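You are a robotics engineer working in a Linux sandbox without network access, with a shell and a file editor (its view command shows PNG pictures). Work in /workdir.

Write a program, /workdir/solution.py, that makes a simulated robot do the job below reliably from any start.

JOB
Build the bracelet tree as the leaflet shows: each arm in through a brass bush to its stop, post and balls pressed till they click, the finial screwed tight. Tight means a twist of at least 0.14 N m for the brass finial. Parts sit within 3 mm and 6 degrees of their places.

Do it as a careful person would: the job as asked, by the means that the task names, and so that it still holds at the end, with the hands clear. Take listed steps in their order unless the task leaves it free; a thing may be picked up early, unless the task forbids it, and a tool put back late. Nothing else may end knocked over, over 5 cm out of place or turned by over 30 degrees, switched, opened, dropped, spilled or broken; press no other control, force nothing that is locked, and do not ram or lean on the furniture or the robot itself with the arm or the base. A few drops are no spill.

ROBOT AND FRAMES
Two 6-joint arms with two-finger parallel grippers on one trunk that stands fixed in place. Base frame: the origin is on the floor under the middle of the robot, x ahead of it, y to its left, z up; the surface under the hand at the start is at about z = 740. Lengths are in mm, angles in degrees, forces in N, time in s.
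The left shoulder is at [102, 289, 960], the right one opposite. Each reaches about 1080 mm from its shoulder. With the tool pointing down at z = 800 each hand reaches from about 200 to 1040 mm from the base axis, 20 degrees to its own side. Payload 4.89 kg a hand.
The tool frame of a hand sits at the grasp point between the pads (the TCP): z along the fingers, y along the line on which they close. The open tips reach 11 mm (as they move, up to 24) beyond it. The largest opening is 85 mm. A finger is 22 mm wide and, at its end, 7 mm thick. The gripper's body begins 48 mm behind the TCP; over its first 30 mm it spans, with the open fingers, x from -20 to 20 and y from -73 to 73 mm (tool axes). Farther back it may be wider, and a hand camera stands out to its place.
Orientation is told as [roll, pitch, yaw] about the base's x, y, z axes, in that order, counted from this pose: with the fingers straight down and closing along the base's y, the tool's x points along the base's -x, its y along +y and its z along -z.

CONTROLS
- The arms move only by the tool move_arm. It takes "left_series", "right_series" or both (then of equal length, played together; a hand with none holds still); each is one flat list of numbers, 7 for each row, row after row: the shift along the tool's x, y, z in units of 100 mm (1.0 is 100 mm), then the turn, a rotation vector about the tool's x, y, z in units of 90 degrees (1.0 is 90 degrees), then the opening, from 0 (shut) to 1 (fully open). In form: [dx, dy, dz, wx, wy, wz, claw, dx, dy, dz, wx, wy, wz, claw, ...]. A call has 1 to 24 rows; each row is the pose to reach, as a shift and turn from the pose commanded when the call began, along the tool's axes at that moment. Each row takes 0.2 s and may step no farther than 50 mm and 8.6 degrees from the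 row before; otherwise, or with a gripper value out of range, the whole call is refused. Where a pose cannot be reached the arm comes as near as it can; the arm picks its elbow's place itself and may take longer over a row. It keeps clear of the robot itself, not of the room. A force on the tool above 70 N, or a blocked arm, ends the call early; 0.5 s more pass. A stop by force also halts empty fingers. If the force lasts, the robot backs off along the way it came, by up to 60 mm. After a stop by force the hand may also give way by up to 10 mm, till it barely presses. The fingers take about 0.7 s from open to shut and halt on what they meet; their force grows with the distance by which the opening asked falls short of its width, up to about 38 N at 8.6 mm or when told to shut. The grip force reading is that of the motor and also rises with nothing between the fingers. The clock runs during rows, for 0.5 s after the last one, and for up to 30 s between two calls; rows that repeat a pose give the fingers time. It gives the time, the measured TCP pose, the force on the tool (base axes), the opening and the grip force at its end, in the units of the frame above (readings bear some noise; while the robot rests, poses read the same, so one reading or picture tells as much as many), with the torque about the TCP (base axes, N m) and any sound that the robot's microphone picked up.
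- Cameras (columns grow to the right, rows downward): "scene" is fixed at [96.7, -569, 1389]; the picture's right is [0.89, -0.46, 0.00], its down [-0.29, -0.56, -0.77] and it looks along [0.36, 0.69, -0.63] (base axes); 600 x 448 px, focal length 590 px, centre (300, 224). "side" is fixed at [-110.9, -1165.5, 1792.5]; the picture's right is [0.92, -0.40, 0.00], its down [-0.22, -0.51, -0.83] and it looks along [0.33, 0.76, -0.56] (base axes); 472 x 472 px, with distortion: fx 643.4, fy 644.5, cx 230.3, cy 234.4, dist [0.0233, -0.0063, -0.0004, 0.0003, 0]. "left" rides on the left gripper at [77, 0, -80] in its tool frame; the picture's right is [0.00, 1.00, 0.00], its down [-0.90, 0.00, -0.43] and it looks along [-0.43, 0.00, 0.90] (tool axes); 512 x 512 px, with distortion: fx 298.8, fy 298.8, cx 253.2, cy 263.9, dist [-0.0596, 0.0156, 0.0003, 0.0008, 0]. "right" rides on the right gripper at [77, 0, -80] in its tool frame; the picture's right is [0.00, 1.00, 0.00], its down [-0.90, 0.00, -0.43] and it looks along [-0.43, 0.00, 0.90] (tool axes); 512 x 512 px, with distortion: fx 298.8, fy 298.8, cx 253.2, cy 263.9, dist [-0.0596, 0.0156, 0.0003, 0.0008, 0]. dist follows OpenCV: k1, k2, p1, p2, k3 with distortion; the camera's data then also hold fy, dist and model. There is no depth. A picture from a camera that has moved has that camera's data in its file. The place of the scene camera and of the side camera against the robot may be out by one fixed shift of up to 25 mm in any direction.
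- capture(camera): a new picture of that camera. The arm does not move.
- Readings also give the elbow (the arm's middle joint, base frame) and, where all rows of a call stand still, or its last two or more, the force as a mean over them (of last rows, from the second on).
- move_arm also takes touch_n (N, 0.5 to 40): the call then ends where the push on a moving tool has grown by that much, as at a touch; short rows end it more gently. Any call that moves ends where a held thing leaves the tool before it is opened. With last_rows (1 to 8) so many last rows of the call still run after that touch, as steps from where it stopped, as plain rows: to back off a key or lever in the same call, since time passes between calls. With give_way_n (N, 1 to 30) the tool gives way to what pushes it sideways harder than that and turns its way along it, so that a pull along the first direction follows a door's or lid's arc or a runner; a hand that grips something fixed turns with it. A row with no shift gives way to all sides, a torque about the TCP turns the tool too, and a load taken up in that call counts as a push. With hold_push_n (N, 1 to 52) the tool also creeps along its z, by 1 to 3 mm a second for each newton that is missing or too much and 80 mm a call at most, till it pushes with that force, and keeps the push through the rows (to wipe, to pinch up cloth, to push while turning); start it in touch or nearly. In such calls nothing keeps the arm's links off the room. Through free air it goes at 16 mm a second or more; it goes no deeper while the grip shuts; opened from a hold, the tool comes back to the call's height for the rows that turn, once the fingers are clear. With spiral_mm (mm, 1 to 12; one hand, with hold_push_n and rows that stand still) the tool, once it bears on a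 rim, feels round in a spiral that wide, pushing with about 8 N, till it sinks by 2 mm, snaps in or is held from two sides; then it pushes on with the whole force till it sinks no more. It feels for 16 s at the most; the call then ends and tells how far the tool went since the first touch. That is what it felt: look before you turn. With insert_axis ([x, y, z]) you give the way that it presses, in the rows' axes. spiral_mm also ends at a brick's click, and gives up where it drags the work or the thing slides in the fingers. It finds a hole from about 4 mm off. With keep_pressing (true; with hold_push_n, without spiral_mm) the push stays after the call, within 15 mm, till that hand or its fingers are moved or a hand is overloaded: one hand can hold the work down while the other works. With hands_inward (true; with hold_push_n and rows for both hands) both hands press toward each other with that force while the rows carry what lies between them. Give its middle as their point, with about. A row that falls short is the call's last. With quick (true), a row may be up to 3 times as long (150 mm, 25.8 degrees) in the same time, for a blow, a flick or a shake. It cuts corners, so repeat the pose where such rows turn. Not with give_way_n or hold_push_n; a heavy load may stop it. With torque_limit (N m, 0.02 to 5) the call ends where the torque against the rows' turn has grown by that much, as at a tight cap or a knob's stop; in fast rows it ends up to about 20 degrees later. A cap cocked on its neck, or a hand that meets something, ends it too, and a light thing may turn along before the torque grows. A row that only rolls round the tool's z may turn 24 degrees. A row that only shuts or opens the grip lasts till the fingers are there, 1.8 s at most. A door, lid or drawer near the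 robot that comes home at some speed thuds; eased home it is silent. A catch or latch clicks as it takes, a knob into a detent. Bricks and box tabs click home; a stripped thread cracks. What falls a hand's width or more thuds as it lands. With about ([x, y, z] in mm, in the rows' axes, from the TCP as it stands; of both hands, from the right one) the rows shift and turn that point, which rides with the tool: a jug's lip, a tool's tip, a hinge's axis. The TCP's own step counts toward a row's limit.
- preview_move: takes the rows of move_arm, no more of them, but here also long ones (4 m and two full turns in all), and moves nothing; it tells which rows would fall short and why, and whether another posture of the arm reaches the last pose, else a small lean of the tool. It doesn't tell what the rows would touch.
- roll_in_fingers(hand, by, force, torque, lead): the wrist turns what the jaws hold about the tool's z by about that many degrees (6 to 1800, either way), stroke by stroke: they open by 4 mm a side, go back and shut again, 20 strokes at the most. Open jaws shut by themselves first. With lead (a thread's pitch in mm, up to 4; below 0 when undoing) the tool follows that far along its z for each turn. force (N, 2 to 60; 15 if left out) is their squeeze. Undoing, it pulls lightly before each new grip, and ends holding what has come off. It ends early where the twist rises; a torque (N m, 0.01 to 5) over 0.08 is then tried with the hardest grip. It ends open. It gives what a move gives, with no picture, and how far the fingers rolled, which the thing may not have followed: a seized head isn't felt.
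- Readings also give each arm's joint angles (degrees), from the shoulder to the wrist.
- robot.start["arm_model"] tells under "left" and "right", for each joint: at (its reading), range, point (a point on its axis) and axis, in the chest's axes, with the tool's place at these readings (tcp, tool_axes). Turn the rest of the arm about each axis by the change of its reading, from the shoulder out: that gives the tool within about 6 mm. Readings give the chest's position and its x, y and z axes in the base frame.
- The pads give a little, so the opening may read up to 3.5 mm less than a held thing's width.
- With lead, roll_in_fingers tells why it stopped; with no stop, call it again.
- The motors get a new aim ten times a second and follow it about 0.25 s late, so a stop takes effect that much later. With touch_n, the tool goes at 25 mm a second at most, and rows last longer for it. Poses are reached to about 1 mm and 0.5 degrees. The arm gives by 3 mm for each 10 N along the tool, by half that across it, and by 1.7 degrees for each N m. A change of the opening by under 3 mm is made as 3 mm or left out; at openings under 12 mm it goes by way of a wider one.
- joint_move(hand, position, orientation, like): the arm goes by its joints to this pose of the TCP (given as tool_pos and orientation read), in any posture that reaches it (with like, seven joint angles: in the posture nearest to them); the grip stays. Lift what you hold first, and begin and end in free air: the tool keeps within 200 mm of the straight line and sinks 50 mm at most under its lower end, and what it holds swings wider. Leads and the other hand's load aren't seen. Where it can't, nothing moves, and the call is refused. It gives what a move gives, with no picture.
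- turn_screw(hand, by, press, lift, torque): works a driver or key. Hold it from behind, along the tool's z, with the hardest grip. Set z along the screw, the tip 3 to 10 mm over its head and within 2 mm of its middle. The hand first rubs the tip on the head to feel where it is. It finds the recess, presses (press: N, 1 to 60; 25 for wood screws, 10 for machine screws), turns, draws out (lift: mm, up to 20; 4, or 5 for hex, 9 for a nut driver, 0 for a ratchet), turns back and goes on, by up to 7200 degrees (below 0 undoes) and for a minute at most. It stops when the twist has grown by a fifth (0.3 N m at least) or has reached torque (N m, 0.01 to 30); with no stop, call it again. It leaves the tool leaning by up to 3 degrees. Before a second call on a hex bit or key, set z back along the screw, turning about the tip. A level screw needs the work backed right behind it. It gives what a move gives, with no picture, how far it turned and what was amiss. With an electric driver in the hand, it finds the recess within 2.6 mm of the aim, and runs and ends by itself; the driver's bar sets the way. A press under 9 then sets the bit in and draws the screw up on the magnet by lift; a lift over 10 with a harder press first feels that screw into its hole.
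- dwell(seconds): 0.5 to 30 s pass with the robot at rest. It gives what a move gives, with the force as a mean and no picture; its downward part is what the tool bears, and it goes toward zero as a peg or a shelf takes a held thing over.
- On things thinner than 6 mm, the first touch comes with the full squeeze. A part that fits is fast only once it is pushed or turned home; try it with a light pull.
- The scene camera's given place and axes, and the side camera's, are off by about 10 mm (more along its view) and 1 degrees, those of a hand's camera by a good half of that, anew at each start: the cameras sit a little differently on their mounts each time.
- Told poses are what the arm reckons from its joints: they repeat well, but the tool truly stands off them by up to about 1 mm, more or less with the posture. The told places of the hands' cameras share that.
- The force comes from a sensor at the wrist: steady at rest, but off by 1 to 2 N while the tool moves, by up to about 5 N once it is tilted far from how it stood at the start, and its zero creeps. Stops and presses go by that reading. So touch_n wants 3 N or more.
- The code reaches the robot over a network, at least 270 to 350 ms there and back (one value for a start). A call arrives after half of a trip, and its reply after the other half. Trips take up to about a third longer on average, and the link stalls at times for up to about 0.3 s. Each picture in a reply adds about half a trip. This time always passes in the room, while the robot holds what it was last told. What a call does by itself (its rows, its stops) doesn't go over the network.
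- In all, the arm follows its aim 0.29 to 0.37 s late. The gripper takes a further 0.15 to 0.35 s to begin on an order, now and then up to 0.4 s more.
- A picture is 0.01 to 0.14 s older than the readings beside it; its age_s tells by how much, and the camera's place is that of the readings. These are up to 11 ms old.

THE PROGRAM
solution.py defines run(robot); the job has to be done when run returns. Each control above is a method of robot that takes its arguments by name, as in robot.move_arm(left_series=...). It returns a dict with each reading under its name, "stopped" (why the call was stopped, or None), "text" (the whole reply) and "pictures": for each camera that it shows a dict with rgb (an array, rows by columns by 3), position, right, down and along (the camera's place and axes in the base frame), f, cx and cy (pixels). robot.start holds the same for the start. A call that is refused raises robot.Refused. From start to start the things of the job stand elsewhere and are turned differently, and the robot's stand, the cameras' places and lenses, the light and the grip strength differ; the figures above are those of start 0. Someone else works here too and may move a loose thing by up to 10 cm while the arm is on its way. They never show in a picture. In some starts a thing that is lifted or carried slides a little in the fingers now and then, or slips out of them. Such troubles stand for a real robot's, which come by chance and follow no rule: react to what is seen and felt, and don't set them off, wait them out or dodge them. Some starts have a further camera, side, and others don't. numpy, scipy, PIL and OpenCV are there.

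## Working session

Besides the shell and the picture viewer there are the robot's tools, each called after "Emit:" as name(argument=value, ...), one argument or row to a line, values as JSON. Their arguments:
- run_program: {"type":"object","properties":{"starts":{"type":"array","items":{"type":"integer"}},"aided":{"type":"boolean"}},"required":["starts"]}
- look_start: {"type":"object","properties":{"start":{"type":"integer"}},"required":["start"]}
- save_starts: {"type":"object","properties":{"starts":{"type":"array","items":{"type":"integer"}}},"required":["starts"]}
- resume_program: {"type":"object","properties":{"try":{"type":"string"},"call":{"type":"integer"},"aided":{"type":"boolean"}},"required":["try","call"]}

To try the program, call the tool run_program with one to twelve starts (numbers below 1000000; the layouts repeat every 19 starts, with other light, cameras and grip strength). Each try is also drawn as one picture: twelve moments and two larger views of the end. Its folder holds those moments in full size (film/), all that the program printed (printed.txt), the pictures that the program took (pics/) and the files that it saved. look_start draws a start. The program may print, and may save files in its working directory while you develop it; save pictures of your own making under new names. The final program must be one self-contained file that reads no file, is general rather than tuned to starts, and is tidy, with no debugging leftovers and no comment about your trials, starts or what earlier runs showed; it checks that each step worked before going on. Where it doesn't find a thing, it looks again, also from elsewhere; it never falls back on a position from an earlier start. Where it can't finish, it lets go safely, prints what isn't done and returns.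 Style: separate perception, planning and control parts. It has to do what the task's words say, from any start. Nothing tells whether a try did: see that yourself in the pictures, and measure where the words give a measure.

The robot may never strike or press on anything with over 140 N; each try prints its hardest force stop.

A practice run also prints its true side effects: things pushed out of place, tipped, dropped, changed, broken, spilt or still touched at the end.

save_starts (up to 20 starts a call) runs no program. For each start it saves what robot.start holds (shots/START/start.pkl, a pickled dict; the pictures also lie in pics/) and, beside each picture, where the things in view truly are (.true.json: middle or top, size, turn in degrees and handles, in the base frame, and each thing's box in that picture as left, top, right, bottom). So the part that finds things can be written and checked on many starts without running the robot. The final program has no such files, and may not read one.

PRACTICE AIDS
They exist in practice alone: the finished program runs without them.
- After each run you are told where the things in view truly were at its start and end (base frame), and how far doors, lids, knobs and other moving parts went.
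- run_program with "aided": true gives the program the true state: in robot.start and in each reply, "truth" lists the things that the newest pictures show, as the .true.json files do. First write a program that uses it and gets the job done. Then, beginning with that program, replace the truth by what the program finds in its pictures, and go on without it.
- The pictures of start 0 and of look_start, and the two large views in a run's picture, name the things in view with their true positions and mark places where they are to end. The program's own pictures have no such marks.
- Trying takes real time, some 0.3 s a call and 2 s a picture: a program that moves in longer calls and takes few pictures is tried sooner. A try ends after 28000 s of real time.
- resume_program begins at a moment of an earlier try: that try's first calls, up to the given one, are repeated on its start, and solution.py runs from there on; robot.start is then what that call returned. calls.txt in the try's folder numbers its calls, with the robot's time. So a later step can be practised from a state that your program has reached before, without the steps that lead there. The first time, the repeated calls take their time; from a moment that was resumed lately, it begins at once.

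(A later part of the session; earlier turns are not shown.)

View /workdir/v/a.png

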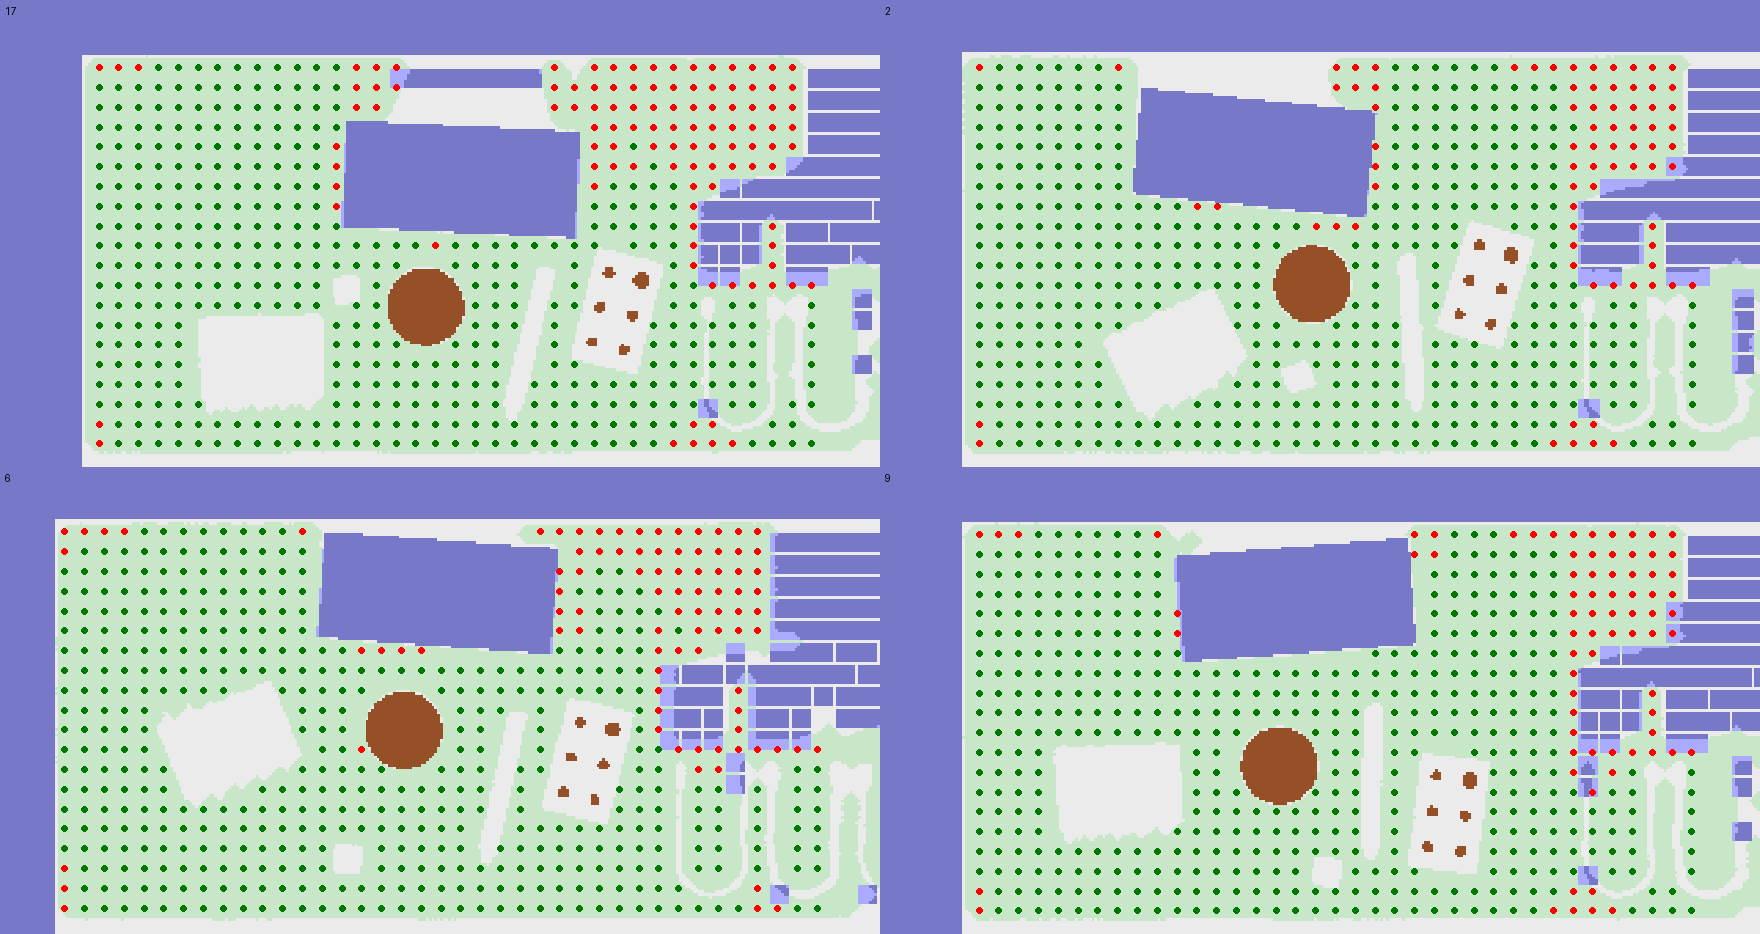

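```bash
cd /workdir; ls; ls /tmp/bash_jobs.1000/f87300df848f; cat /tmp/bash_jobs.1000/f87300df848f/stdout | tail -30; cat /tmp/bash_jobs.1000/f87300df848f/rc; tail -30 /tmp/m1.txt; ls -la v/a.png; wc -l src/*.py
```

```text
__pycache__
build.sh
dev
lay
mont.py
pics
pm.py
runs
shots
solution.py
src
src_024
src_027
src_030
start0
truth.py
v
pid
rc
stderr
stdout
waiter
   [2] setback: the post slipped out of the right hand set_post/line_up
   [2] laid post by right [ 602.8 -152.8  755. ] tilt 0
   [3] DROP collar [357.4  71.3 762.8] tilt 90
   [3] setback: the collar slipped out of the right hand fit_collar/line_up
   [3] laid collar by right [ 331.9 -373.1  747.8] tilt 20
   [3] laid collar by right [ 330.  -375.   745.6] tilt 0
   [4] DROP arm [464.7 176.7 751.5] tilt 0
   [4] setback: the arm slipped out of the left hand insert_arm/line_up
   [8] laid arm by left [555.  236.7 751.1] tilt 0
   [12] DROP ball [ 399.5 -357.2  752. ] tilt 0
   [12] setback: the ball slipped out of the right hand set_ball/bring_ball
   [15] DROP finial [ 515.5 -392.5  754.2] tilt 90
   [15] setback: the finial slipped out of the right hand set_finial/line_up
   [15] laid finial by right [ 602.1 -195.   748.7] tilt 10
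6/5 FAIL@15 t1651 pics89 cpu64 turns[-70, -90, 90] carry[115  11   9   6   6] takers ['l', 'r'] {}
   [8] DROP arm [453.4 511.4 751.5] tilt 0
   [8] setback: the arm slipped out of the left hand insert_arm/line_up
   [15] DROP finial [ 545.  -364.1  758.3] tilt 120
   [15] setback: the finial slipped out of the right hand set_finial/line_up
   [15] setback: the finial can't be grasped where it lies take/choose
17/5 OK t1996 pics107 cpu105 turns[-66, -90, 96] carry[149  14  14  10  11] takers ['l', 'r'] {}
   [6] laid arm by left [581.7 255.  751.5] tilt 0
   [7] laid arm by left [581.7 255.  751.5] tilt 0
   [8] laid arm by left [581.7 255.  751.3] tilt 0
   [13] DROP ball [ 420.4 -399.8  752. ] tilt 90
   [13] setback: the ball slipped out of the right hand set_ball/bring_ball
   [13] laid ball by right [ 510.  -105.   754.7] tilt 10
   [15] DROP finial [ 488.1 -420.3  754.2] tilt 90
   [15] setback: the finial slipped out of the right hand set_finial/line_up
   [15] laid finial by right [ 510.  -107.1  748.7] tilt 10
0
   [3] setback: the collar slipped out of the right hand fit_collar/line_up
   [3] laid collar by right [ 331.9 -373.1  747.8] tilt 20
   [3] laid collar by right [ 330.  -375.   745.6] tilt 0
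   [4] DROP arm [464.7 176.7 751.5] tilt 0
   [4] setback: the arm slipped out of the left hand insert_arm/line_up
   [8] laid arm by left [555.  236.7 751.1] tilt 0
   [12] DROP ball [ 399.5 -357.2  752. ] tilt 0
   [12] setback: the ball slipped out of the right hand set_ball/bring_ball
   [12] examine: views 6 facing -0.62 hole [ 0.  0. -1.]
   [15] DROP finial [ 515.5 -392.5  754.2] tilt 90
   [15] setback: the finial slipped out of the right hand set_finial/line_up
   [15] laid finial by right [ 602.1 -195.   748.7] tilt 10
6/5 FAIL@15 t1651 pics89 cpu64 turns[-70, -90, 90] carry[115  11   9   6   6] takers ['l', 'r'] {}
   [8] DROP arm [453.4 511.4 751.5] tilt 0
   [8] setback: the arm slipped out of the left hand insert_arm/line_up
   [15] DROP finial [ 545.  -364.1  758.3] tilt 120
   [15] setback: the finial slipped out of the right hand set_finial/line_up
   [15] setback: the finial can't be grasped where it lies take/choose
17/5 OK t1996 pics107 cpu105 turns[-66, -90, 96] carry[149  14  14  10  11] takers ['l', 'r'] {}
   [6] laid arm by left [581.7 255.  751.5] tilt 0
   [7] laid arm by left [581.7 255.  751.5] tilt 0
   [8] laid arm by left [581.7 255.  751.3] tilt 0
   [13] DROP ball [ 420.4 -399.8  752. ] tilt 90
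   [13] setback: the ball slipped out of the right hand set_ball/bring_ball
   [13] examine: views 6 facing 0.79 hole [ 1.  -0.2 -0. ]
   [13] laid ball by right [ 510.  -105.   754.7] tilt 10
   [13] examine: views 6 facing -0.62 hole [ 0.  0. -1.]
   [15] DROP finial [ 488.1 -420.3  754.2] tilt 90
   [15] setback: the finial slipped out of the right hand set_finial/line_up
   [15] laid finial by right [ 510.  -107.1  748.7] tilt 10
-rw-r--r-- 1 agent agent 381945 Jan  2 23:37 v/a.png
   449 src/10_geometry.py
   180 src/20_camera.py
   209 src/30_measure.py
   259 src/40_finding.py
   688 src/50_planning.py
   265 src/60_control.py
   284 src/65_sight.py
   576 src/70_job.py
  2910 total
```

```bash
cd /workdir; cat src/10_geometry.py
```

```text
"""Builds the bracelet tree with two arms.

The parts of this file: geometry (frames, solids, shapes of the parts and of the robot),
perception (cameras, calibration, finding and measuring), planning (clearance, paths, choice of
views), control (moves and grips), and the steps of the job. Units: mm, degrees, N.
"""
import contextlib
import copy
import functools
import itertools
import math
import re

import cv2
import numpy as np
from scipy import ndimage
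from scipy.optimize import least_squares
from scipy.spatial.transform import Rotation

# ----------------------------------------------------------------------------------------------
# Geometry
# ----------------------------------------------------------------------------------------------

X, Y, Z = np.eye(3)
ORIGIN = np.zeros(3)
HANDS = ("left", "right")
TABLE = 740.0


class Setback(Exception):
    """A search, a move or a check has failed; the step may be tried again."""


class Blocked(Setback):
    """No free way leads to a pose."""


class Slip(Setback):
    """A part has slipped out of the fingers."""


# Pictures that show too little can also make the sums of a measurement fail.
TROUBLES = (Setback, ValueError, IndexError, cv2.error)


def norm(v):
    return np.linalg.norm(v, axis=-1)


def unit(v):
    v = np.asarray(v, float)
    return v / np.maximum(norm(v), 1e-9)[..., None]


def wrap(angle, period=360.0):
    return (angle + period / 2) % period - period / 2


def heading(azimuth):
    return np.array([math.cos(math.radians(azimuth)), math.sin(math.radians(azimuth)), 0.0])


def azimuth_of(v):
    return math.degrees(math.atan2(v[1], v[0]))


def angle_between(a, b):
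    return math.degrees(math.acos(np.clip(unit(a) @ unit(b), -1, 1)))


def rotation(vector):
    return Rotation.from_rotvec(vector, degrees=True).as_matrix()


def rotation_vector(matrix):
    return Rotation.from_matrix(matrix).as_rotvec(degrees=True)


def axes(z, x):
    """The rotation with the given z axis whose x axis is nearest to the given one."""
    z = unit(z)
    x = unit(x - z * (z @ x))
    return np.column_stack([x, np.cross(z, x), z])


def pose(position=(0, 0, 0), matrix=None):
    result = np.eye(4)
    result[:3, 3] = position
    if matrix is not None:
        result[:3, :3] = matrix
    return result


def inverse(t):
    return pose(-t[:3, :3].T @ t[:3, 3], t[:3, :3].T)


def place(t, points):
    return np.asarray(points, float) @ t[:3, :3].T + t[:3, 3]


def shifted(t, shift):
    return pose(t[:3, 3] + shift, t[:3, :3])


def upright(position, yaw):
    return pose(position, rotation(Z * yaw))


def separation(a, b):
    """Distance and angle between two poses."""
    return norm(a[:3, 3] - b[:3, 3]), norm(rotation_vector(a[:3, :3].T @ b[:3, :3]))


def blend(a, b, share):
    turn = rotation(share * rotation_vector(a[:3, :3].T @ b[:3, :3]))
    return pose(a[:3, 3] + share * (b[:3, 3] - a[:3, 3]), a[:3, :3] @ turn)


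def line(a, b, step, turn=7.5):
    """Poses on the straight way from a (left out) to b."""
    distance, angle = separation(a, b)
    count = max(1, math.ceil(max(distance / step, angle / turn)))
    return [blend(a, b, (i + 1) / count) for i in range(count)]


def swinging(a, b, pivot, swing):
    """Poses from a (left out) to b that take a point of their frame along a straight line, swing
    about the vertical by an angle, and tip evenly."""
    start, end = a @ pose(pivot), b @ pose(pivot)
    end[:3, :3] = rotation(-swing * Z) @ end[:3, :3]
    distance, angle = separation(start, end)
    count = max(1, math.ceil(max(distance / 24, math.hypot(angle, swing) / 6)))
    shares = np.arange(1, count + 1) / count
    poses = [blend(start, end, share) for share in shares]
    return [pose(at[:3, 3], rotation(share * swing * Z) @ at[:3, :3]) @ pose(-pivot)
            for share, at in zip(shares, poses)]


def level_grid(low, high, step, height):
    xs, ys = (np.arange(a, b, step) for a, b in zip(low, high))
    return np.stack(np.meshgrid(xs, ys, [height], indexing="ij"), -1)[:, :, 0]


def leaning(azimuth, lean):
    """Tool axes for fingers that point down, leaning toward the azimuth, camera behind."""
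    return rotation(Z * azimuth) @ rotation(-Y * lean) @ np.diag([-1.0, 1.0, -1.0])


RED, BRASS, PALE, WHITE, DARK, GREEN, OTHER = range(7)
BOX, CYLINDER, SPHERE = (0, 0, 0), (1, 1, 0), (1, 1, 1)


class Solids:
    """Boxes, cylinders and spheres, held in arrays for distance and ray queries."""

    def __init__(self, frames=(), half=(), round_axes=(), colour=()):
        self.frames = np.asarray(frames, float).reshape(-1, 4, 4)
        self.half = np.asarray(half, float).reshape(-1, 3)
        self.round_axes = np.asarray(round_axes, float).reshape(-1, 3)
        self.colour = np.asarray(colour, int)

    def _arrays(self):
        return self.frames, self.half, self.round_axes, self.colour

    def __len__(self):
        return len(self.half)

    def __getitem__(self, index):
        return Solids(*(a[index] for a in self._arrays()))

    def __add__(self, other):
        return Solids(*(np.concatenate(pair) for pair in zip(self._arrays(), other._arrays())))

    def at(self, t):
        return Solids(t @ self.frames, self.half, self.round_axes, self.colour)

    def grown(self, margin):
        return Solids(self.frames, self.half + margin, self.round_axes, self.colour)

    @property
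    def bottom(self):
        """The height of the lowest point."""
        down = np.abs(self.frames[:, 2, :3]) * self.half
        depth = (down * (1 - self.round_axes)).sum(1) + norm(down * self.round_axes)
        return (self.frames[:, 2, 3] - depth).min()

    def _local(self, points):
        matrices = self.frames[:, :3, :3]
        return points @ matrices - self.frames[:, None, :3, 3] @ matrices

    def distance(self, points):
        """Signed distance of each point from each solid: solids by points."""
        local = self._local(points)
        mask = self.round_axes[:, None]
        radial = norm(local * mask) - self.half[:, :1]
        gaps = np.where(mask > 0, -1e6, np.abs(local) - self.half[:, None])
        gaps[..., 0] = np.where(mask[..., 0] > 0, radial, gaps[..., 0])
        return norm(np.maximum(gaps, 0)) + np.minimum(gaps.max(-1), 0)

    def first_hit(self, origin, rays, grow=0.0):
        """Range and colour of what each ray meets first (inf and OTHER for nothing)."""
        if not len(self):
            return np.full(len(rays), np.inf), np.full(len(rays), OTHER)
        start = self._local(origin[None])
        way = rays @ self.frames[:, :3, :3]
        way = np.where(np.abs(way) < 1e-9, 1e-9, way)
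        half, mask = self.half[:, None] + grow, self.round_axes[:, None]
        near = ((-np.sign(way) * half - start) / way).max(-1)
        far = ((np.sign(way) * half - start) / way).min(-1)
        a = (way * way * mask).sum(-1) + 1e-12
        b = (way * start * mask).sum(-1)
        square = b * b - a * ((start * start * mask).sum(-1) - half[..., 0] ** 2)
        root = np.sqrt(np.maximum(square, 0))
        near, far = np.maximum(near, (-b - root) / a), np.minimum(far, (-b + root) / a)
        ranges = np.where((square >= 0) & (near < far) & (near > 0), near, np.inf)
        nearest = ranges.min(0)
        return nearest, np.where(np.isfinite(nearest), self.colour[ranges.argmin(0)], OTHER)

    def spheres(self):
        """Rows of centre and radius that fill the solids."""
        rows = []
        for frame, half, mask in zip(self.frames, self.half, self.round_axes):
            radius = half[0] if mask[0] else half.min()
            span = np.maximum(half - radius, 0) * (1 - mask)
            ticks = [np.linspace(-s, s, 1 + math.ceil(2 * s / max(radius, 11))) for s in span]
            rows += [[*place(frame, p), radius] for p in itertools.product(*ticks)]
        return np.array(rows).reshape(-1, 4)


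def box(centre, size, colour=OTHER, matrix=None):
    return Solids(pose(centre, matrix), np.array(size) / 2, BOX, [colour])


def rod(a, b, radius, colour=OTHER):
    a, b = np.asarray(a, float), np.asarray(b, float)
    matrix = axes(b - a, np.eye(3)[np.abs(b - a).argmin()])
    return Solids(pose((a + b) / 2, matrix), [radius, radius, norm(b - a) / 2], CYLINDER, [colour])


def globe(centre, radius, colour=OTHER):
    return Solids(pose(centre), [radius] * 3, SPHERE, [colour])


def union(solids):
    return sum(solids, Solids())


class Shape:
    """A kind of part: its solids, the flat marks on its faces, the width that the fingers hold,
    and the turn about its z after which it fits its seat again (None for a round one)."""

    def __init__(self, name, solids, marks=Solids(), width=0.0, period=None):
        self.name, self.solids, self.marks = name, solids, marks
        self.width, self.period = width, period
        self.middle = np.average(solids.frames[:, :3, 3], 0, solids.half.prod(1))


class Part:
    """A thing of some shape. It lies loose, or rides on a carrier: a hand or another part.

    astray: it has to be looked for."""

    def __init__(self, shape, at):
        self.shape, self.carrier, self.offset, self.astray = shape, None, at, False

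    @property
    def pose(self):
        return self.offset if self.carrier is None else self.carrier.pose @ self.offset

    @pose.setter
    def pose(self, at):
        self.offset = at if self.carrier is None else inverse(self.carrier.pose) @ at

    @property
    def position(self):
        return self.pose[:3, 3]

    @property
    def middle(self):
        return place(self.pose, self.shape.middle)

    @property
    def solids(self):
        return self.shape.solids.at(self.pose)

    def attach(self, carrier):
        self.carrier, self.pose = carrier, self.pose

    def fall(self):
        self.attach(None)
        self.pose, self.astray = shifted(self.pose, Z * (TABLE - self.position[2])), True


# The post's frame: origin at the shoulder above the tenon, z up, x out of the face with three
# bushes, y out of the face with two. An arm's frame: z toward its pin, origin on the post's axis
# when it is at its stop. A ball's frame: origin at its centre, z out of its hole.
FOOT_HEIGHT = 30.0
POST_SIDE, POST_HEIGHT, TENON_LENGTH, STUD_LENGTH = 30.0, 254.5, 18.5, 9.0
HOLES = [(X, 70.0), (X, 150.0), (X, 230.0), (Y, 110.0), (Y, 190.0)]
KNOB, KNOB_RADIUS, SHOULDER, PIN_TIP = -82.7, 11.5, 72.0, 82.0
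ARM_PLAY = SHOULDER - POST_SIDE / 2
BALL_RADIUS, BALL_FLAT = 12.0, 9.0
THREAD_LEAD = 1.0


def _post_marks():
    marks = Solids()
    for normal, height in HOLES:
        face = normal * POST_SIDE / 2
        marks += rod(Z * height + face * 0.99, Z * height + face * 1.01, 12.5, BRASS)
        for side in (face, -face):
            marks += rod(Z * height + side * 0.99, Z * height + side * 1.01, 7.2, DARK)
    return marks


FOOT = Shape("foot", rod(-30 * Z, -16 * Z, 70, RED) + rod(-16 * Z, -0.8 * Z, 60, RED),
             box((0, 0, 0), (20.4, 20.4, 0.02), DARK))
POST = Shape("post", box(Z * POST_HEIGHT / 2, (POST_SIDE, POST_SIDE, POST_HEIGHT), RED)
             + box(-Z * TENON_LENGTH / 2, (19.5, 19.5, TENON_LENGTH), PALE)
             + rod(Z * POST_HEIGHT, Z * (POST_HEIGHT + STUD_LENGTH), 2.8, BRASS),
             _post_marks(), width=POST_SIDE, period=90)
COLLAR = Shape("collar", union(box((19.3, 0, 8), (7, 45.6, 16), BRASS).at(upright((0, 0, 0), a))
                               for a in (0, 90, 180, 270)), width=46, period=90)
ARM = Shape("arm", globe(KNOB * Z, KNOB_RADIUS, RED) + rod(KNOB * Z, (SHOULDER - 1) * Z, 6.85, RED)
            + rod((SHOULDER - 1) * Z, (PIN_TIP - 0.7) * Z, 3.9, RED)
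            + rod(-20.2 * Z, -15 * Z, 9.45, BRASS), width=14)
BALL = Shape("ball", globe((0, 0, 0), BALL_RADIUS, WHITE), width=24)
FINIAL = Shape("finial", rod(0 * Z, 12 * Z, 14.2, BRASS)
               + union(globe(z * Z, 0.455 * (35.5 - z), BRASS) for z in (12, 17, 21.5, 25.5, 29, 32)),
               width=28)
ARM_ENDS = Shape("arm", ARM.solids[[0, 3]] + BALL.solids.at(pose(Z * PIN_TIP)))
LONG = (POST, ARM)


def tip_reach(opening):
    """How far the finger tips stand beyond the TCP."""
    return 24 - 0.93 * (57 - math.sqrt(57 ** 2 - (opening / 2 - 5.1) ** 2))


def _link(a, b, width, thickness):
    a, b = np.asarray(a, float), np.asarray(b, float)
    return box((a + b) / 2, (width, thickness, norm(b - a) + thickness), matrix=axes(b - a, X))


@functools.cache
def gripper_solids(opening):
    """Fingers, palm, camera and last wrist link, in the tool frame."""
    tip, gap = tip_reach(opening), opening / 2
    solids = (box((0, 0, -76), (30, 80, 56)) + rod(-103 * Z, -295 * Z, 39)
              + box((-44, 0, -103), (22, 40, 38)) + rod((35, 0, -125), (75, 0, -108), 6)
              + box((84, 0, -101), (27, 42, 25), matrix=rotation(-25.5 * Y)))
    for side in (-1, 1):
        mirror = np.array([1, side, 1])
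        bend = mirror * (0, 56 + 0.1 * opening, -65 - 0.28 * opening)
        solids += box(mirror * (0, gap + 6.5, tip - 19), (22, 13, 38))
        solids += _link(mirror * (0, gap + 7, tip - 46), mirror * (0, 13, -80), 39, 13)
        solids += _link(mirror * (0, gap + 24, tip - 51), bend, 28, 15)
        solids += _link(bend, mirror * (0, 33, -88), 28, 15)
    return solids


class Kinematics:
    """One six-joint arm, elbow up and wrist unflipped. Joint angles are in degrees."""

    UPPER, FORE, OFFSET, WRIST, TOOL = 425.0, 392.0, 134.0, 100.0, 242.0
    LOW = np.array([-100, -60, 18, 15, 22, -168])
    HIGH = np.array([100, 90, 157.5, 215, 143, 168])

    def __init__(self, base):
        self.base = np.asarray(base, float)
        self.side = math.copysign(1, base[1])

    def inverse(self, tool):
        """Joint angles for a tool pose, or None where it is out of reach."""
        z, back = tool[:3, 2], -tool[:3, 0]
        wrist = tool[:3, 3] - self.TOOL * z - self.base
        radius = math.hypot(wrist[0], wrist[1])
        if radius <= self.OFFSET:
            return None
        azimuth = azimuth_of(wrist) + self.side * math.degrees(math.asin(self.OFFSET / radius))
        out, lateral = heading(azimuth), heading(azimuth + 90)
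        link = unit(np.cross(z, lateral))
        joint = wrist - self.WRIST * link
        u, v = joint @ out, joint[2]
        cosine = (u * u + v * v - self.UPPER ** 2 - self.FORE ** 2) / (2 * self.UPPER * self.FORE)
        if abs(cosine) > 1:
            return None
        elbow = math.acos(cosine)
        shoulder = math.atan2(u, v) - math.atan2(self.FORE * math.sin(elbow),
                                                 self.UPPER + self.FORE * cosine)
        pitch = shoulder + elbow + math.atan2(link[2], link @ out)
        roll = -self.side * math.atan2(np.cross(link, back) @ z, link @ back)
        swing = math.acos(np.clip(-self.side * (z @ lateral), -1, 1))
        return np.array([-self.side * azimuth, *np.degrees([shoulder, elbow, pitch, swing, roll])])

    def allows(self, q):
        return q is not None and bool(np.all((q >= self.LOW) & (q <= self.HIGH)))

    def forward(self, q):
        """Tool poses and skeleton points for rows of joint angles.

        The points: shoulder, upper arm's start and end, forearm's start and end, and the middles
        of the last two wrist joints."""
        q = np.radians(np.atleast_2d(q)).T[..., None]
        out = X * np.cos(q[0]) - self.side * Y * np.sin(q[0])
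        lateral = np.cross(Z, out)
        inward = -self.side * self.OFFSET * lateral
        elbow = self.base + self.UPPER * (out * np.sin(q[1]) + Z * np.cos(q[1]))
        end = elbow + self.FORE * (out * np.sin(q[1] + q[2]) + Z * np.cos(q[1] + q[2]))
        link = out * np.cos(q[1] + q[2] - q[3]) - Z * np.sin(q[1] + q[2] - q[3])
        wrist = end + inward + self.WRIST * link
        z = np.sin(q[4]) * np.cross(lateral, link) - self.side * np.cos(q[4]) * lateral
        x = self.side * np.sin(q[5]) * np.cross(z, link) - np.cos(q[5]) * link
        tools = np.tile(np.eye(4), (len(z), 1, 1))
        tools[:, :3] = np.stack([x, np.cross(z, x), z, wrist + self.TOOL * z], -1)
        shoulder = np.broadcast_to(self.base, out.shape)
        return tools, np.stack([shoulder, shoulder + inward, elbow + inward, elbow, end,
                                end + inward, wrist], 1)

    def link_solids(self, q):
        """Base, shoulder, upper arm, elbow, forearm and two wrist links, in this order."""
        p = self.forward(q)[1][0]

        def housing(a, b, radius):
            way = unit(b - a)
            return rod(a - radius * way, b + radius * way, radius)

        return (rod(p[0] - 165 * Z, p[0] + 70 * Z, 72) + housing(p[0], p[1], 63)
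                + rod(p[1], p[2], 50) + housing(p[2], p[3], 62) + rod(p[3], p[4], 42)
                + housing(p[4], p[5], 45) + housing(p[5], p[6], 45))


class Limb:
    """What is known of one arm: joint angles, the tool's pose, the opening, the held part, and
    joint angles that it has turned out not to reach."""

    def __init__(self, name, base):
        self.name, self.kinematics, self.barred = name, Kinematics(base), []
        self.joints, self.pose, self.opening, self.load = np.zeros(6), np.eye(4), 0.0, None

    @property
    def position(self):
        return self.pose[:3, 3]

    @property
    def solids(self):
        gripper = gripper_solids(round(self.opening)).at(self.pose)
        return self.kinematics.link_solids(self.joints) + gripper
```

```bash
cd /workdir; cat src/50_planning.py | head -360
```

```text
# ----------------------------------------------------------------------------------------------
# Planning: clearance and paths
# ----------------------------------------------------------------------------------------------

STAND = (box((10, 0, 397), (320, 1120, 800)) + rod((-60, 0, 790), (-60, 0, 1750), 70)
         + rod((-40, 0, 1400), (-40, 0, 1750), 125))
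HOME_JOINTS = np.array([0, 0, 110, 110, 90, 0])
TABLE_TOP = box((1000, 0, TABLE - 200), (2000, 4000, 400))


def _link_spheres():
    """Spheres that fill an arm's links: weights of the skeleton's points, and radii."""
    weights, radii = [], []
    for first, count, radius in ((1, 6, 62), (2, 2, 72), (3, 8, 60), (4, 4, 60), (5, 4, 54)):
        for share in np.linspace(0, 1, count):
            weights.append((1 - share) * np.eye(7)[first] + share * np.eye(7)[first + 1])
            radii.append(radius)
    return np.array(weights), np.array(radii)


def _segment_distance(points, a, b):
    way = (b - a)[:, None]
    offsets = points - a[:, None]
    share = np.clip((offsets * way).sum(-1) / (way * way).sum(-1), 0, 1)
    return norm(offsets - share[..., None] * way)


class Planner:
    """Clearance and paths of one arm among obstacles, given what is fixed to its tool."""

    LINK_WEIGHTS, LINK_RADII = _link_spheres()
    LEVERS = np.radians([750, 750, 600, 380, 300, 160])
    GROUP, FAR, ROOM, SELF_MARGIN = 8, 45.0, 26.0, 22.0

    def __init__(self, limb, carried, obstacles):
        self.kinematics, self.barred, self.obstacles = limb.kinematics, limb.barred, obstacles
        spheres = carried.spheres()
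        self.spheres = np.pad(spheres, ((0, -len(spheres) % self.GROUP), (0, 0)), "edge")
        self.radii = np.concatenate([self.LINK_RADII, self.spheres[:, 3]])
        self.behind = np.concatenate([np.ones(len(self.LINK_RADII), bool), self.spheres[:, 2] < -95])
        self.work = Solids()

    def working_at(self, work):
        """This planner, with solids that nothing behind the gripper's palm may come near."""
        planner = copy.copy(self)
        planner.work = work
        return planner

    def clearance(self, joints):
        """The least gap (mm) for each row of joint angles; FAR at the most."""
        tools, skeleton = self.kinematics.forward(joints)
        hand = self.spheres[:, :3] @ tools[:, :3, :3].transpose(0, 2, 1) + tools[:, None, :3, 3]
        points = np.concatenate([self.LINK_WEIGHTS @ skeleton, hand], 1)
        groups = points.reshape(len(points), -1, self.GROUP, 3)
        radii = self.radii.reshape(-1, self.GROUP)
        centres = groups.mean(2)
        bounds = (norm(groups - centres[:, :, None]) + radii).max(2)
        rough = self.obstacles.distance(centres.reshape(-1, 3)).reshape(-1, *bounds.shape) - bounds
        solid, row, group = np.nonzero(rough < self.FAR)
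        gaps = np.full(len(points), self.FAR)
        fine = self.obstacles[solid].distance(groups[row, group]) - radii[group]
        np.minimum.at(gaps, row, fine.min(1))
        if len(self.work):
            nearest = self.work.distance(points[:, self.behind].reshape(-1, 3)).min(0)
            gaps = np.minimum(gaps, (nearest.reshape(len(gaps), -1) - self.radii[self.behind]).min(1))
        for barred in self.barred:
            gaps = np.minimum(gaps, self.length(joints, barred) - 30)
        return np.where(self._own_gap(hand, skeleton) < self.SELF_MARGIN, -self.FAR, gaps)

    def _own_gap(self, hand, skeleton):
        shoulder = skeleton[:, 0]
        links = [(shoulder - 165 * Z, shoulder + 30 * Z, 72), (shoulder, skeleton[:, 1], 70),
                 (skeleton[:, 1], skeleton[:, 2], 52), (skeleton[:, 3], skeleton[:, 4], 42)]
        return np.min([(_segment_distance(hand, a, b) - self.spheres[:, 3]).min(1) - radius
                       for a, b, radius in links], 0)

    def ease(self, tools, tight=()):
        """How easily the arm takes all these tool poses: the least gap in mm, or less near a
        joint's limit. Below zero where it can't. Tight poses are meant to be near the table."""
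        joints = []
        for tool in [*tools, *tight]:
            joints.append(self.kinematics.inverse(tool))
            if not self.kinematics.allows(joints[-1]):
                return -math.inf
        spare = np.minimum(joints - self.kinematics.LOW, self.kinematics.HIGH - joints).min()
        gaps = self.clearance(np.array(joints))
        gaps[len(tools):] *= 8
        return min(gaps.min(), 12 + spare)

    def follows(self, tools, margin):
        """Whether the arm passes through these tool poses smoothly and with that much room."""
        if self.ease(tools) < margin:
            return False
        joints = [self.kinematics.inverse(tool) for tool in tools]
        return np.abs(np.diff(joints, axis=0)).max() < 18

    @classmethod
    def length(cls, a, b):
        return norm((b - a) * cls.LEVERS)

    def _reach(self, a, b, margin):
        """The last free joint angles on the way from a to b; b itself if all are free."""
        steps = np.linspace(a, b, 2 + int(self.length(a, b) / 12))
        for first in range(1, len(steps), 16):
            blocked = np.flatnonzero(self.clearance(steps[first:first + 16]) < margin)
            if len(blocked):
                return steps[max(first + blocked[0] - 2, 0)]
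        return b

    def _connect(self, start, goal, margin, random):
        trees = [[[start]], [[goal]]]
        for attempt in range(240):
            aim = start + random.random() * (goal - start) - np.array([0, 8, 8, 0, 0, 0])
            aim += random.normal(size=6) * (10 + attempt / 6) * np.array([1, 0.6, 0.7, 1, 1, 1.5])
            aim = np.clip(aim, self.kinematics.LOW, self.kinematics.HIGH)
            branches = []
            for tree in trees[::1 if attempt % 2 else -1]:
                nearest = min(tree, key=lambda branch: self.length(branch[-1], aim))
                aim = self._reach(nearest[-1], aim, margin)
                branches.append(nearest + [aim])
                tree.append(branches[-1])
            if branches[0][-1] is branches[1][-1]:
                joined = branches[0] + branches[1][-2::-1]
                return joined if joined[0] is start else joined[::-1]
        return None

    def _shortened(self, corners, margin):
        corners = [q for a, b in zip(corners, corners[1:])
                   for q in np.linspace(a, b, 3, endpoint=False)] + corners[-1:]
        kept, index = corners[:1], 0
        while index < len(corners) - 1:
            index = next((i for i in range(len(corners) - 1, index + 1, -1)
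                          if self._reach(kept[-1], corners[i], margin) is corners[i]), index + 1)
            kept.append(corners[index])
        return kept

    def _way_clear(self, joints, random):
        """Corners of a short way from these joint angles out to where there is room."""
        corners = [joints]
        for _ in range(4):
            gap = self.clearance(corners[-1][None])[0]
            if gap > self.ROOM:
                break
            aims = corners[-1] + 36 * unit(random.normal(size=(60, 6))) / self.LEVERS
            aims = np.clip(aims, self.kinematics.LOW, self.kinematics.HIGH)
            gaps = np.array([self.clearance(q) for q in np.linspace(corners[-1], aims, 4)[1:]])
            gains = (gaps[-1] - gap) * (gaps.min(0) > gap - 0.5)
            if gains.max() < 2:
                break
            corners.append(aims[gains.argmax()])
        return corners

    def path(self, start, tool, random):
        """Tool poses from the start's joint angles to a tool pose, or None if no way is found."""
        goal = self.kinematics.inverse(tool)
        if not self.kinematics.allows(goal):
            return None
        ends = self.clearance(np.array([start, goal]))
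        if ends[1] < 0:
            return None
        if self._reach(start, goal, np.clip(ends.min() - 1.5, 5, self.ROOM)) is goal:
            return self._poses([start, goal])
        out, back = self._way_clear(start, random), self._way_clear(goal, random)
        ends = self.clearance(np.array([out[-1], back[-1]]))
        for wanted in (self.ROOM, self.ROOM / 2):
            margin = max(min(wanted, ends.min() - 1.5), 2)
            corners = [out[-1], back[-1]]
            if self._reach(*corners, margin) is not back[-1]:
                corners = self._connect(*corners, margin, random)
            if corners:
                corners = self._shortened(self._shortened(corners, margin)[::-1], margin)
                return self._poses(out[:-1] + corners[::-1] + back[-2::-1])
        return None

    def _poses(self, corners):
        poses = []
        for a, b in zip(corners, corners[1:]):
            for count in itertools.count(1 + int(self.length(a, b) / 80)):
                leg = self.kinematics.forward(np.linspace(a, b, count + 1))[0]
                shift = norm(np.diff(leg[:, :3, 3], axis=0)).max()
                turn = norm(rotation_vector(leg[:-1, :3, :3].transpose(0, 2, 1) @ leg[1:, :3, :3]))
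                if shift < 36 and turn.max() < 6.5:
                    break
            poses += [*leg[1:], leg[-1]]
        return poses


class World:
    """The room, the parts and both arms, as far as they are known.

    furniture: the walls and what stands on the table, as solids."""

    def __init__(self, limbs):
        self.limbs, self.parts = limbs, []
        self.room, self.furniture, self.litter_height = None, Solids(), 35.0

    def other(self, limb):
        return next(other for other in self.limbs if other is not limb)

    def loose(self, shape):
        return [part for part in self.parts if part.shape is shape and part.carrier is None]

    def part_solids(self, without=()):
        return union(part.solids for part in self.parts if part not in without)

    def obstacles(self, without=(), low=False):
        """The room and the parts. Unless the move is a low one, what litters the table too."""
        litter = Solids() if low else TABLE_TOP.at(pose((260, 0, self.litter_height)))
        return STAND + TABLE_TOP + litter + self.furniture + self.part_solids(without)

    @contextlib.contextmanager
    def keeping_above(self, height):
        """For a while, free moves stay that high over the whole table."""
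        usual, self.litter_height = self.litter_height, height
        try:
            yield
        finally:
            self.litter_height = usual

    def parking(self, limb):
        """The tool pose at which an arm stands aside."""
        planner = Planner(limb, gripper_solids(85), self.obstacles([limb.load]))
        tools = [pose((x, limb.kinematics.side * y, 1170), leaning(0, 0))
                 for x, y in ((330, 560), (330, 480), (340, 400), (360, 330), (380, 260))]
        return max(tools, key=lambda tool: min(planner.ease([tool]), 22))

    def planner(self, limb, low=False):
        """For a free move of an arm as it is now."""
        carried, other = gripper_solids(round(limb.opening)), self.other(limb).solids
        if limb.load:
            carried += limb.load.shape.solids.at(limb.load.offset)
        obstacles = self.obstacles([limb.load], low) + other[:4].grown(25) + other[4:]
        return Planner(limb, carried, obstacles)

    def low_way(self, limb, goal):
        """Tool poses that take a held ball to a goal no higher than need be, since one that falls
        from high up rolls out of reach. None where no such way is free, or no ball is held."""
        if not limb.load or limb.load.shape is not BALL:
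            return None
        start, pivot, planner = limb.pose, limb.load.offset[:3, 3], self.planner(limb, low=True)
        swing = wrap(azimuth_of(goal[:3, 1]) - azimuth_of(start[:3, 1]))
        for rise, turn in itertools.product((0, 20, 45), (swing, wrap(swing + 360, 720))):
            first, last = (shifted(tool, Z * rise) for tool in (start, goal))
            poses = [*line(start, first, 24), *swinging(first, last, pivot, turn),
                     *line(last, goal, 24)]
            if planner.follows([start, *poses], 10):
                return poses
        return None

    def apart(self, limb, tools, others_tool):
        """Whether an arm at these tool poses stays well away from the other one at its own."""
        kinematics = self.other(limb).kinematics
        solids = (kinematics.link_solids(kinematics.inverse(others_tool))
                  + gripper_solids(44).at(others_tool))
        return Planner(limb, gripper_solids(85), solids.grown(30)).ease(tools) > 10

    def close_planner(self, limb, opening, without):
        """For a gripper's work at some parts, while the other arm stands aside."""
        other = self.other(limb)
        links = other.kinematics.link_solids(other.kinematics.inverse(self.parking(other)))
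        obstacles = self.obstacles(without, low=True) + links.grown(30)
        work = union(part.solids for part in without if part and part.carrier not in self.limbs)
        return Planner(limb, gripper_solids(opening), obstacles).working_at(work)

    def subject(self, part, doubt, pivot=None, focus=1000.0):
        return Subject(part.shape, part.pose, doubt, self.part_solids([part]), pivot, focus)


# ----------------------------------------------------------------------------------------------
# Planning: where to look from
# ----------------------------------------------------------------------------------------------


def looking(target, distance, azimuth, elevation, roll=0.0):
    """The tool pose whose camera looks at the target along the azimuth, down by the elevation."""
    along = heading(azimuth) * math.cos(math.radians(elevation)) - Z * math.sin(math.radians(elevation))
    matrix = axes(along, heading(azimuth + 90)) @ rotation(Z * roll)
    return pose(target - distance * along, matrix) @ inverse(CAMERA_MOUNT)


def first_within_reach(planner, tools, margin=22):
    return next((tool for tool in tools if planner.ease([tool]) > margin), None)


def in_travel_order(planner, joints, tools):
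    left, ordered = [(planner.kinematics.inverse(tool), tool) for tool in tools], []
    while left:
        joints, tool = left.pop(np.argmin([planner.length(joints, q) for q, _ in left]))
        ordered.append(tool)
    return ordered


def survey_poses(planner, limb):
    """High views that cover the table on an arm's side and in the middle."""
    side, tools = limb.kinematics.side, []
    for x, y, azimuth, elevation in ((430, 620, 80, 54), (640, 660, 55, 47), (700, 440, 22, 55),
                                     (420, 280, -15, 85), (400, 0, 10, 85), (700, 0, -25, 58),
                                     (700, 220, 0, 58)):
        target = np.array([x, side * y, TABLE])
        tools.append(first_within_reach(planner, (
            looking(target, distance, side * (azimuth - swing), elevation - drop)
            for drop in (0, 10) for swing in (0, 25, -25) for distance in (490, 540, 590))))
    return [tool for tool in tools if tool is not None]


def calibration_poses(planner, limb, leaflet, count=6):
    """Close views of the leaflet that differ as much as can be in direction and roll."""
    facing = azimuth_of(-leaflet[:3, 2])
    options = [first_within_reach(planner, (
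        looking(leaflet[:3, 3], distance, facing + swing, elevation, roll)
        for distance in (300, 360, 420, 480, 540)))
        for swing in (0, -16, 16, -32, 32) for elevation in (50, 35, 62) for roll in (0, -65, 65)]
    options = [tool for tool in options if tool is not None]
    chosen = options[:1]
    while len(chosen) < min(count, len(options)):
        chosen.append(max(options, key=lambda tool: min(
            angle_between(tool[:3, 2], other[:3, 2]) + 0.3 * separation(tool, other)[1]
            for other in chosen)))
    return in_travel_order(planner, limb.joints, chosen)


def overhead_poses(planner, centre):
    """Views that cover the table around a point."""
    tools = [first_within_reach(planner, (
        looking(np.array([*centre[:2], TABLE]), distance, azimuth + swing, elevation)
        for distance in (400, 470, 540) for elevation in elevations for swing in (0, 25, -25)))
        for azimuth, elevations in ((0, (85, 75, 65)), (55, (65, 55, 45)), (-55, (65, 55, 45)))]
    return [tool for tool in tools if tool is not None]


def poses_around(planner, target, distances):
    tools = [first_within_reach(planner, (looking(target, distance, azimuth, elevation, roll)
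                                          for roll in (0, 45, -45, 90, -90)))
             for distance in distances for azimuth in range(-160, 161, 20)
             for elevation in (14, 34, 56)]
    return [tool for tool in tools if tool is not None]


def ring_poses(planner, target):
    """Low, close views from as many sides as the arm reaches."""
    tools = [first_within_reach(planner, (
        looking(target, distance, azimuth + swing, elevation, roll)
        for elevation in (38, 52) for distance in (190, 250) for swing in (0, 20, -20)
        for roll in (0, 45, -45, 90, -90)), 10) for azimuth in range(-150, 151, 60)]
    return [tool for tool in tools if tool is not None]


def poses_beside(planner, tool):
    """A tool pose shifted aside, up and back, but not turned."""
    side, back = tool[:3, 1], np.cross(Z, tool[:3, 1])
    tools = [shifted(tool, aside * side + up * Z + behind * back)
             for aside in (-90, -65, -45, 45, 65, 90) for up in (0, 25, 50) for behind in (0, 25)]
    return [tool for tool in tools if planner.ease([tool]) > 12]


def telling_pair(hand, other, tools, subjects, known, random):
    """The two tool poses whose views, with the known ones, tell most about the subjects, unless
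    others that tell nearly as much lie much nearer."""
```

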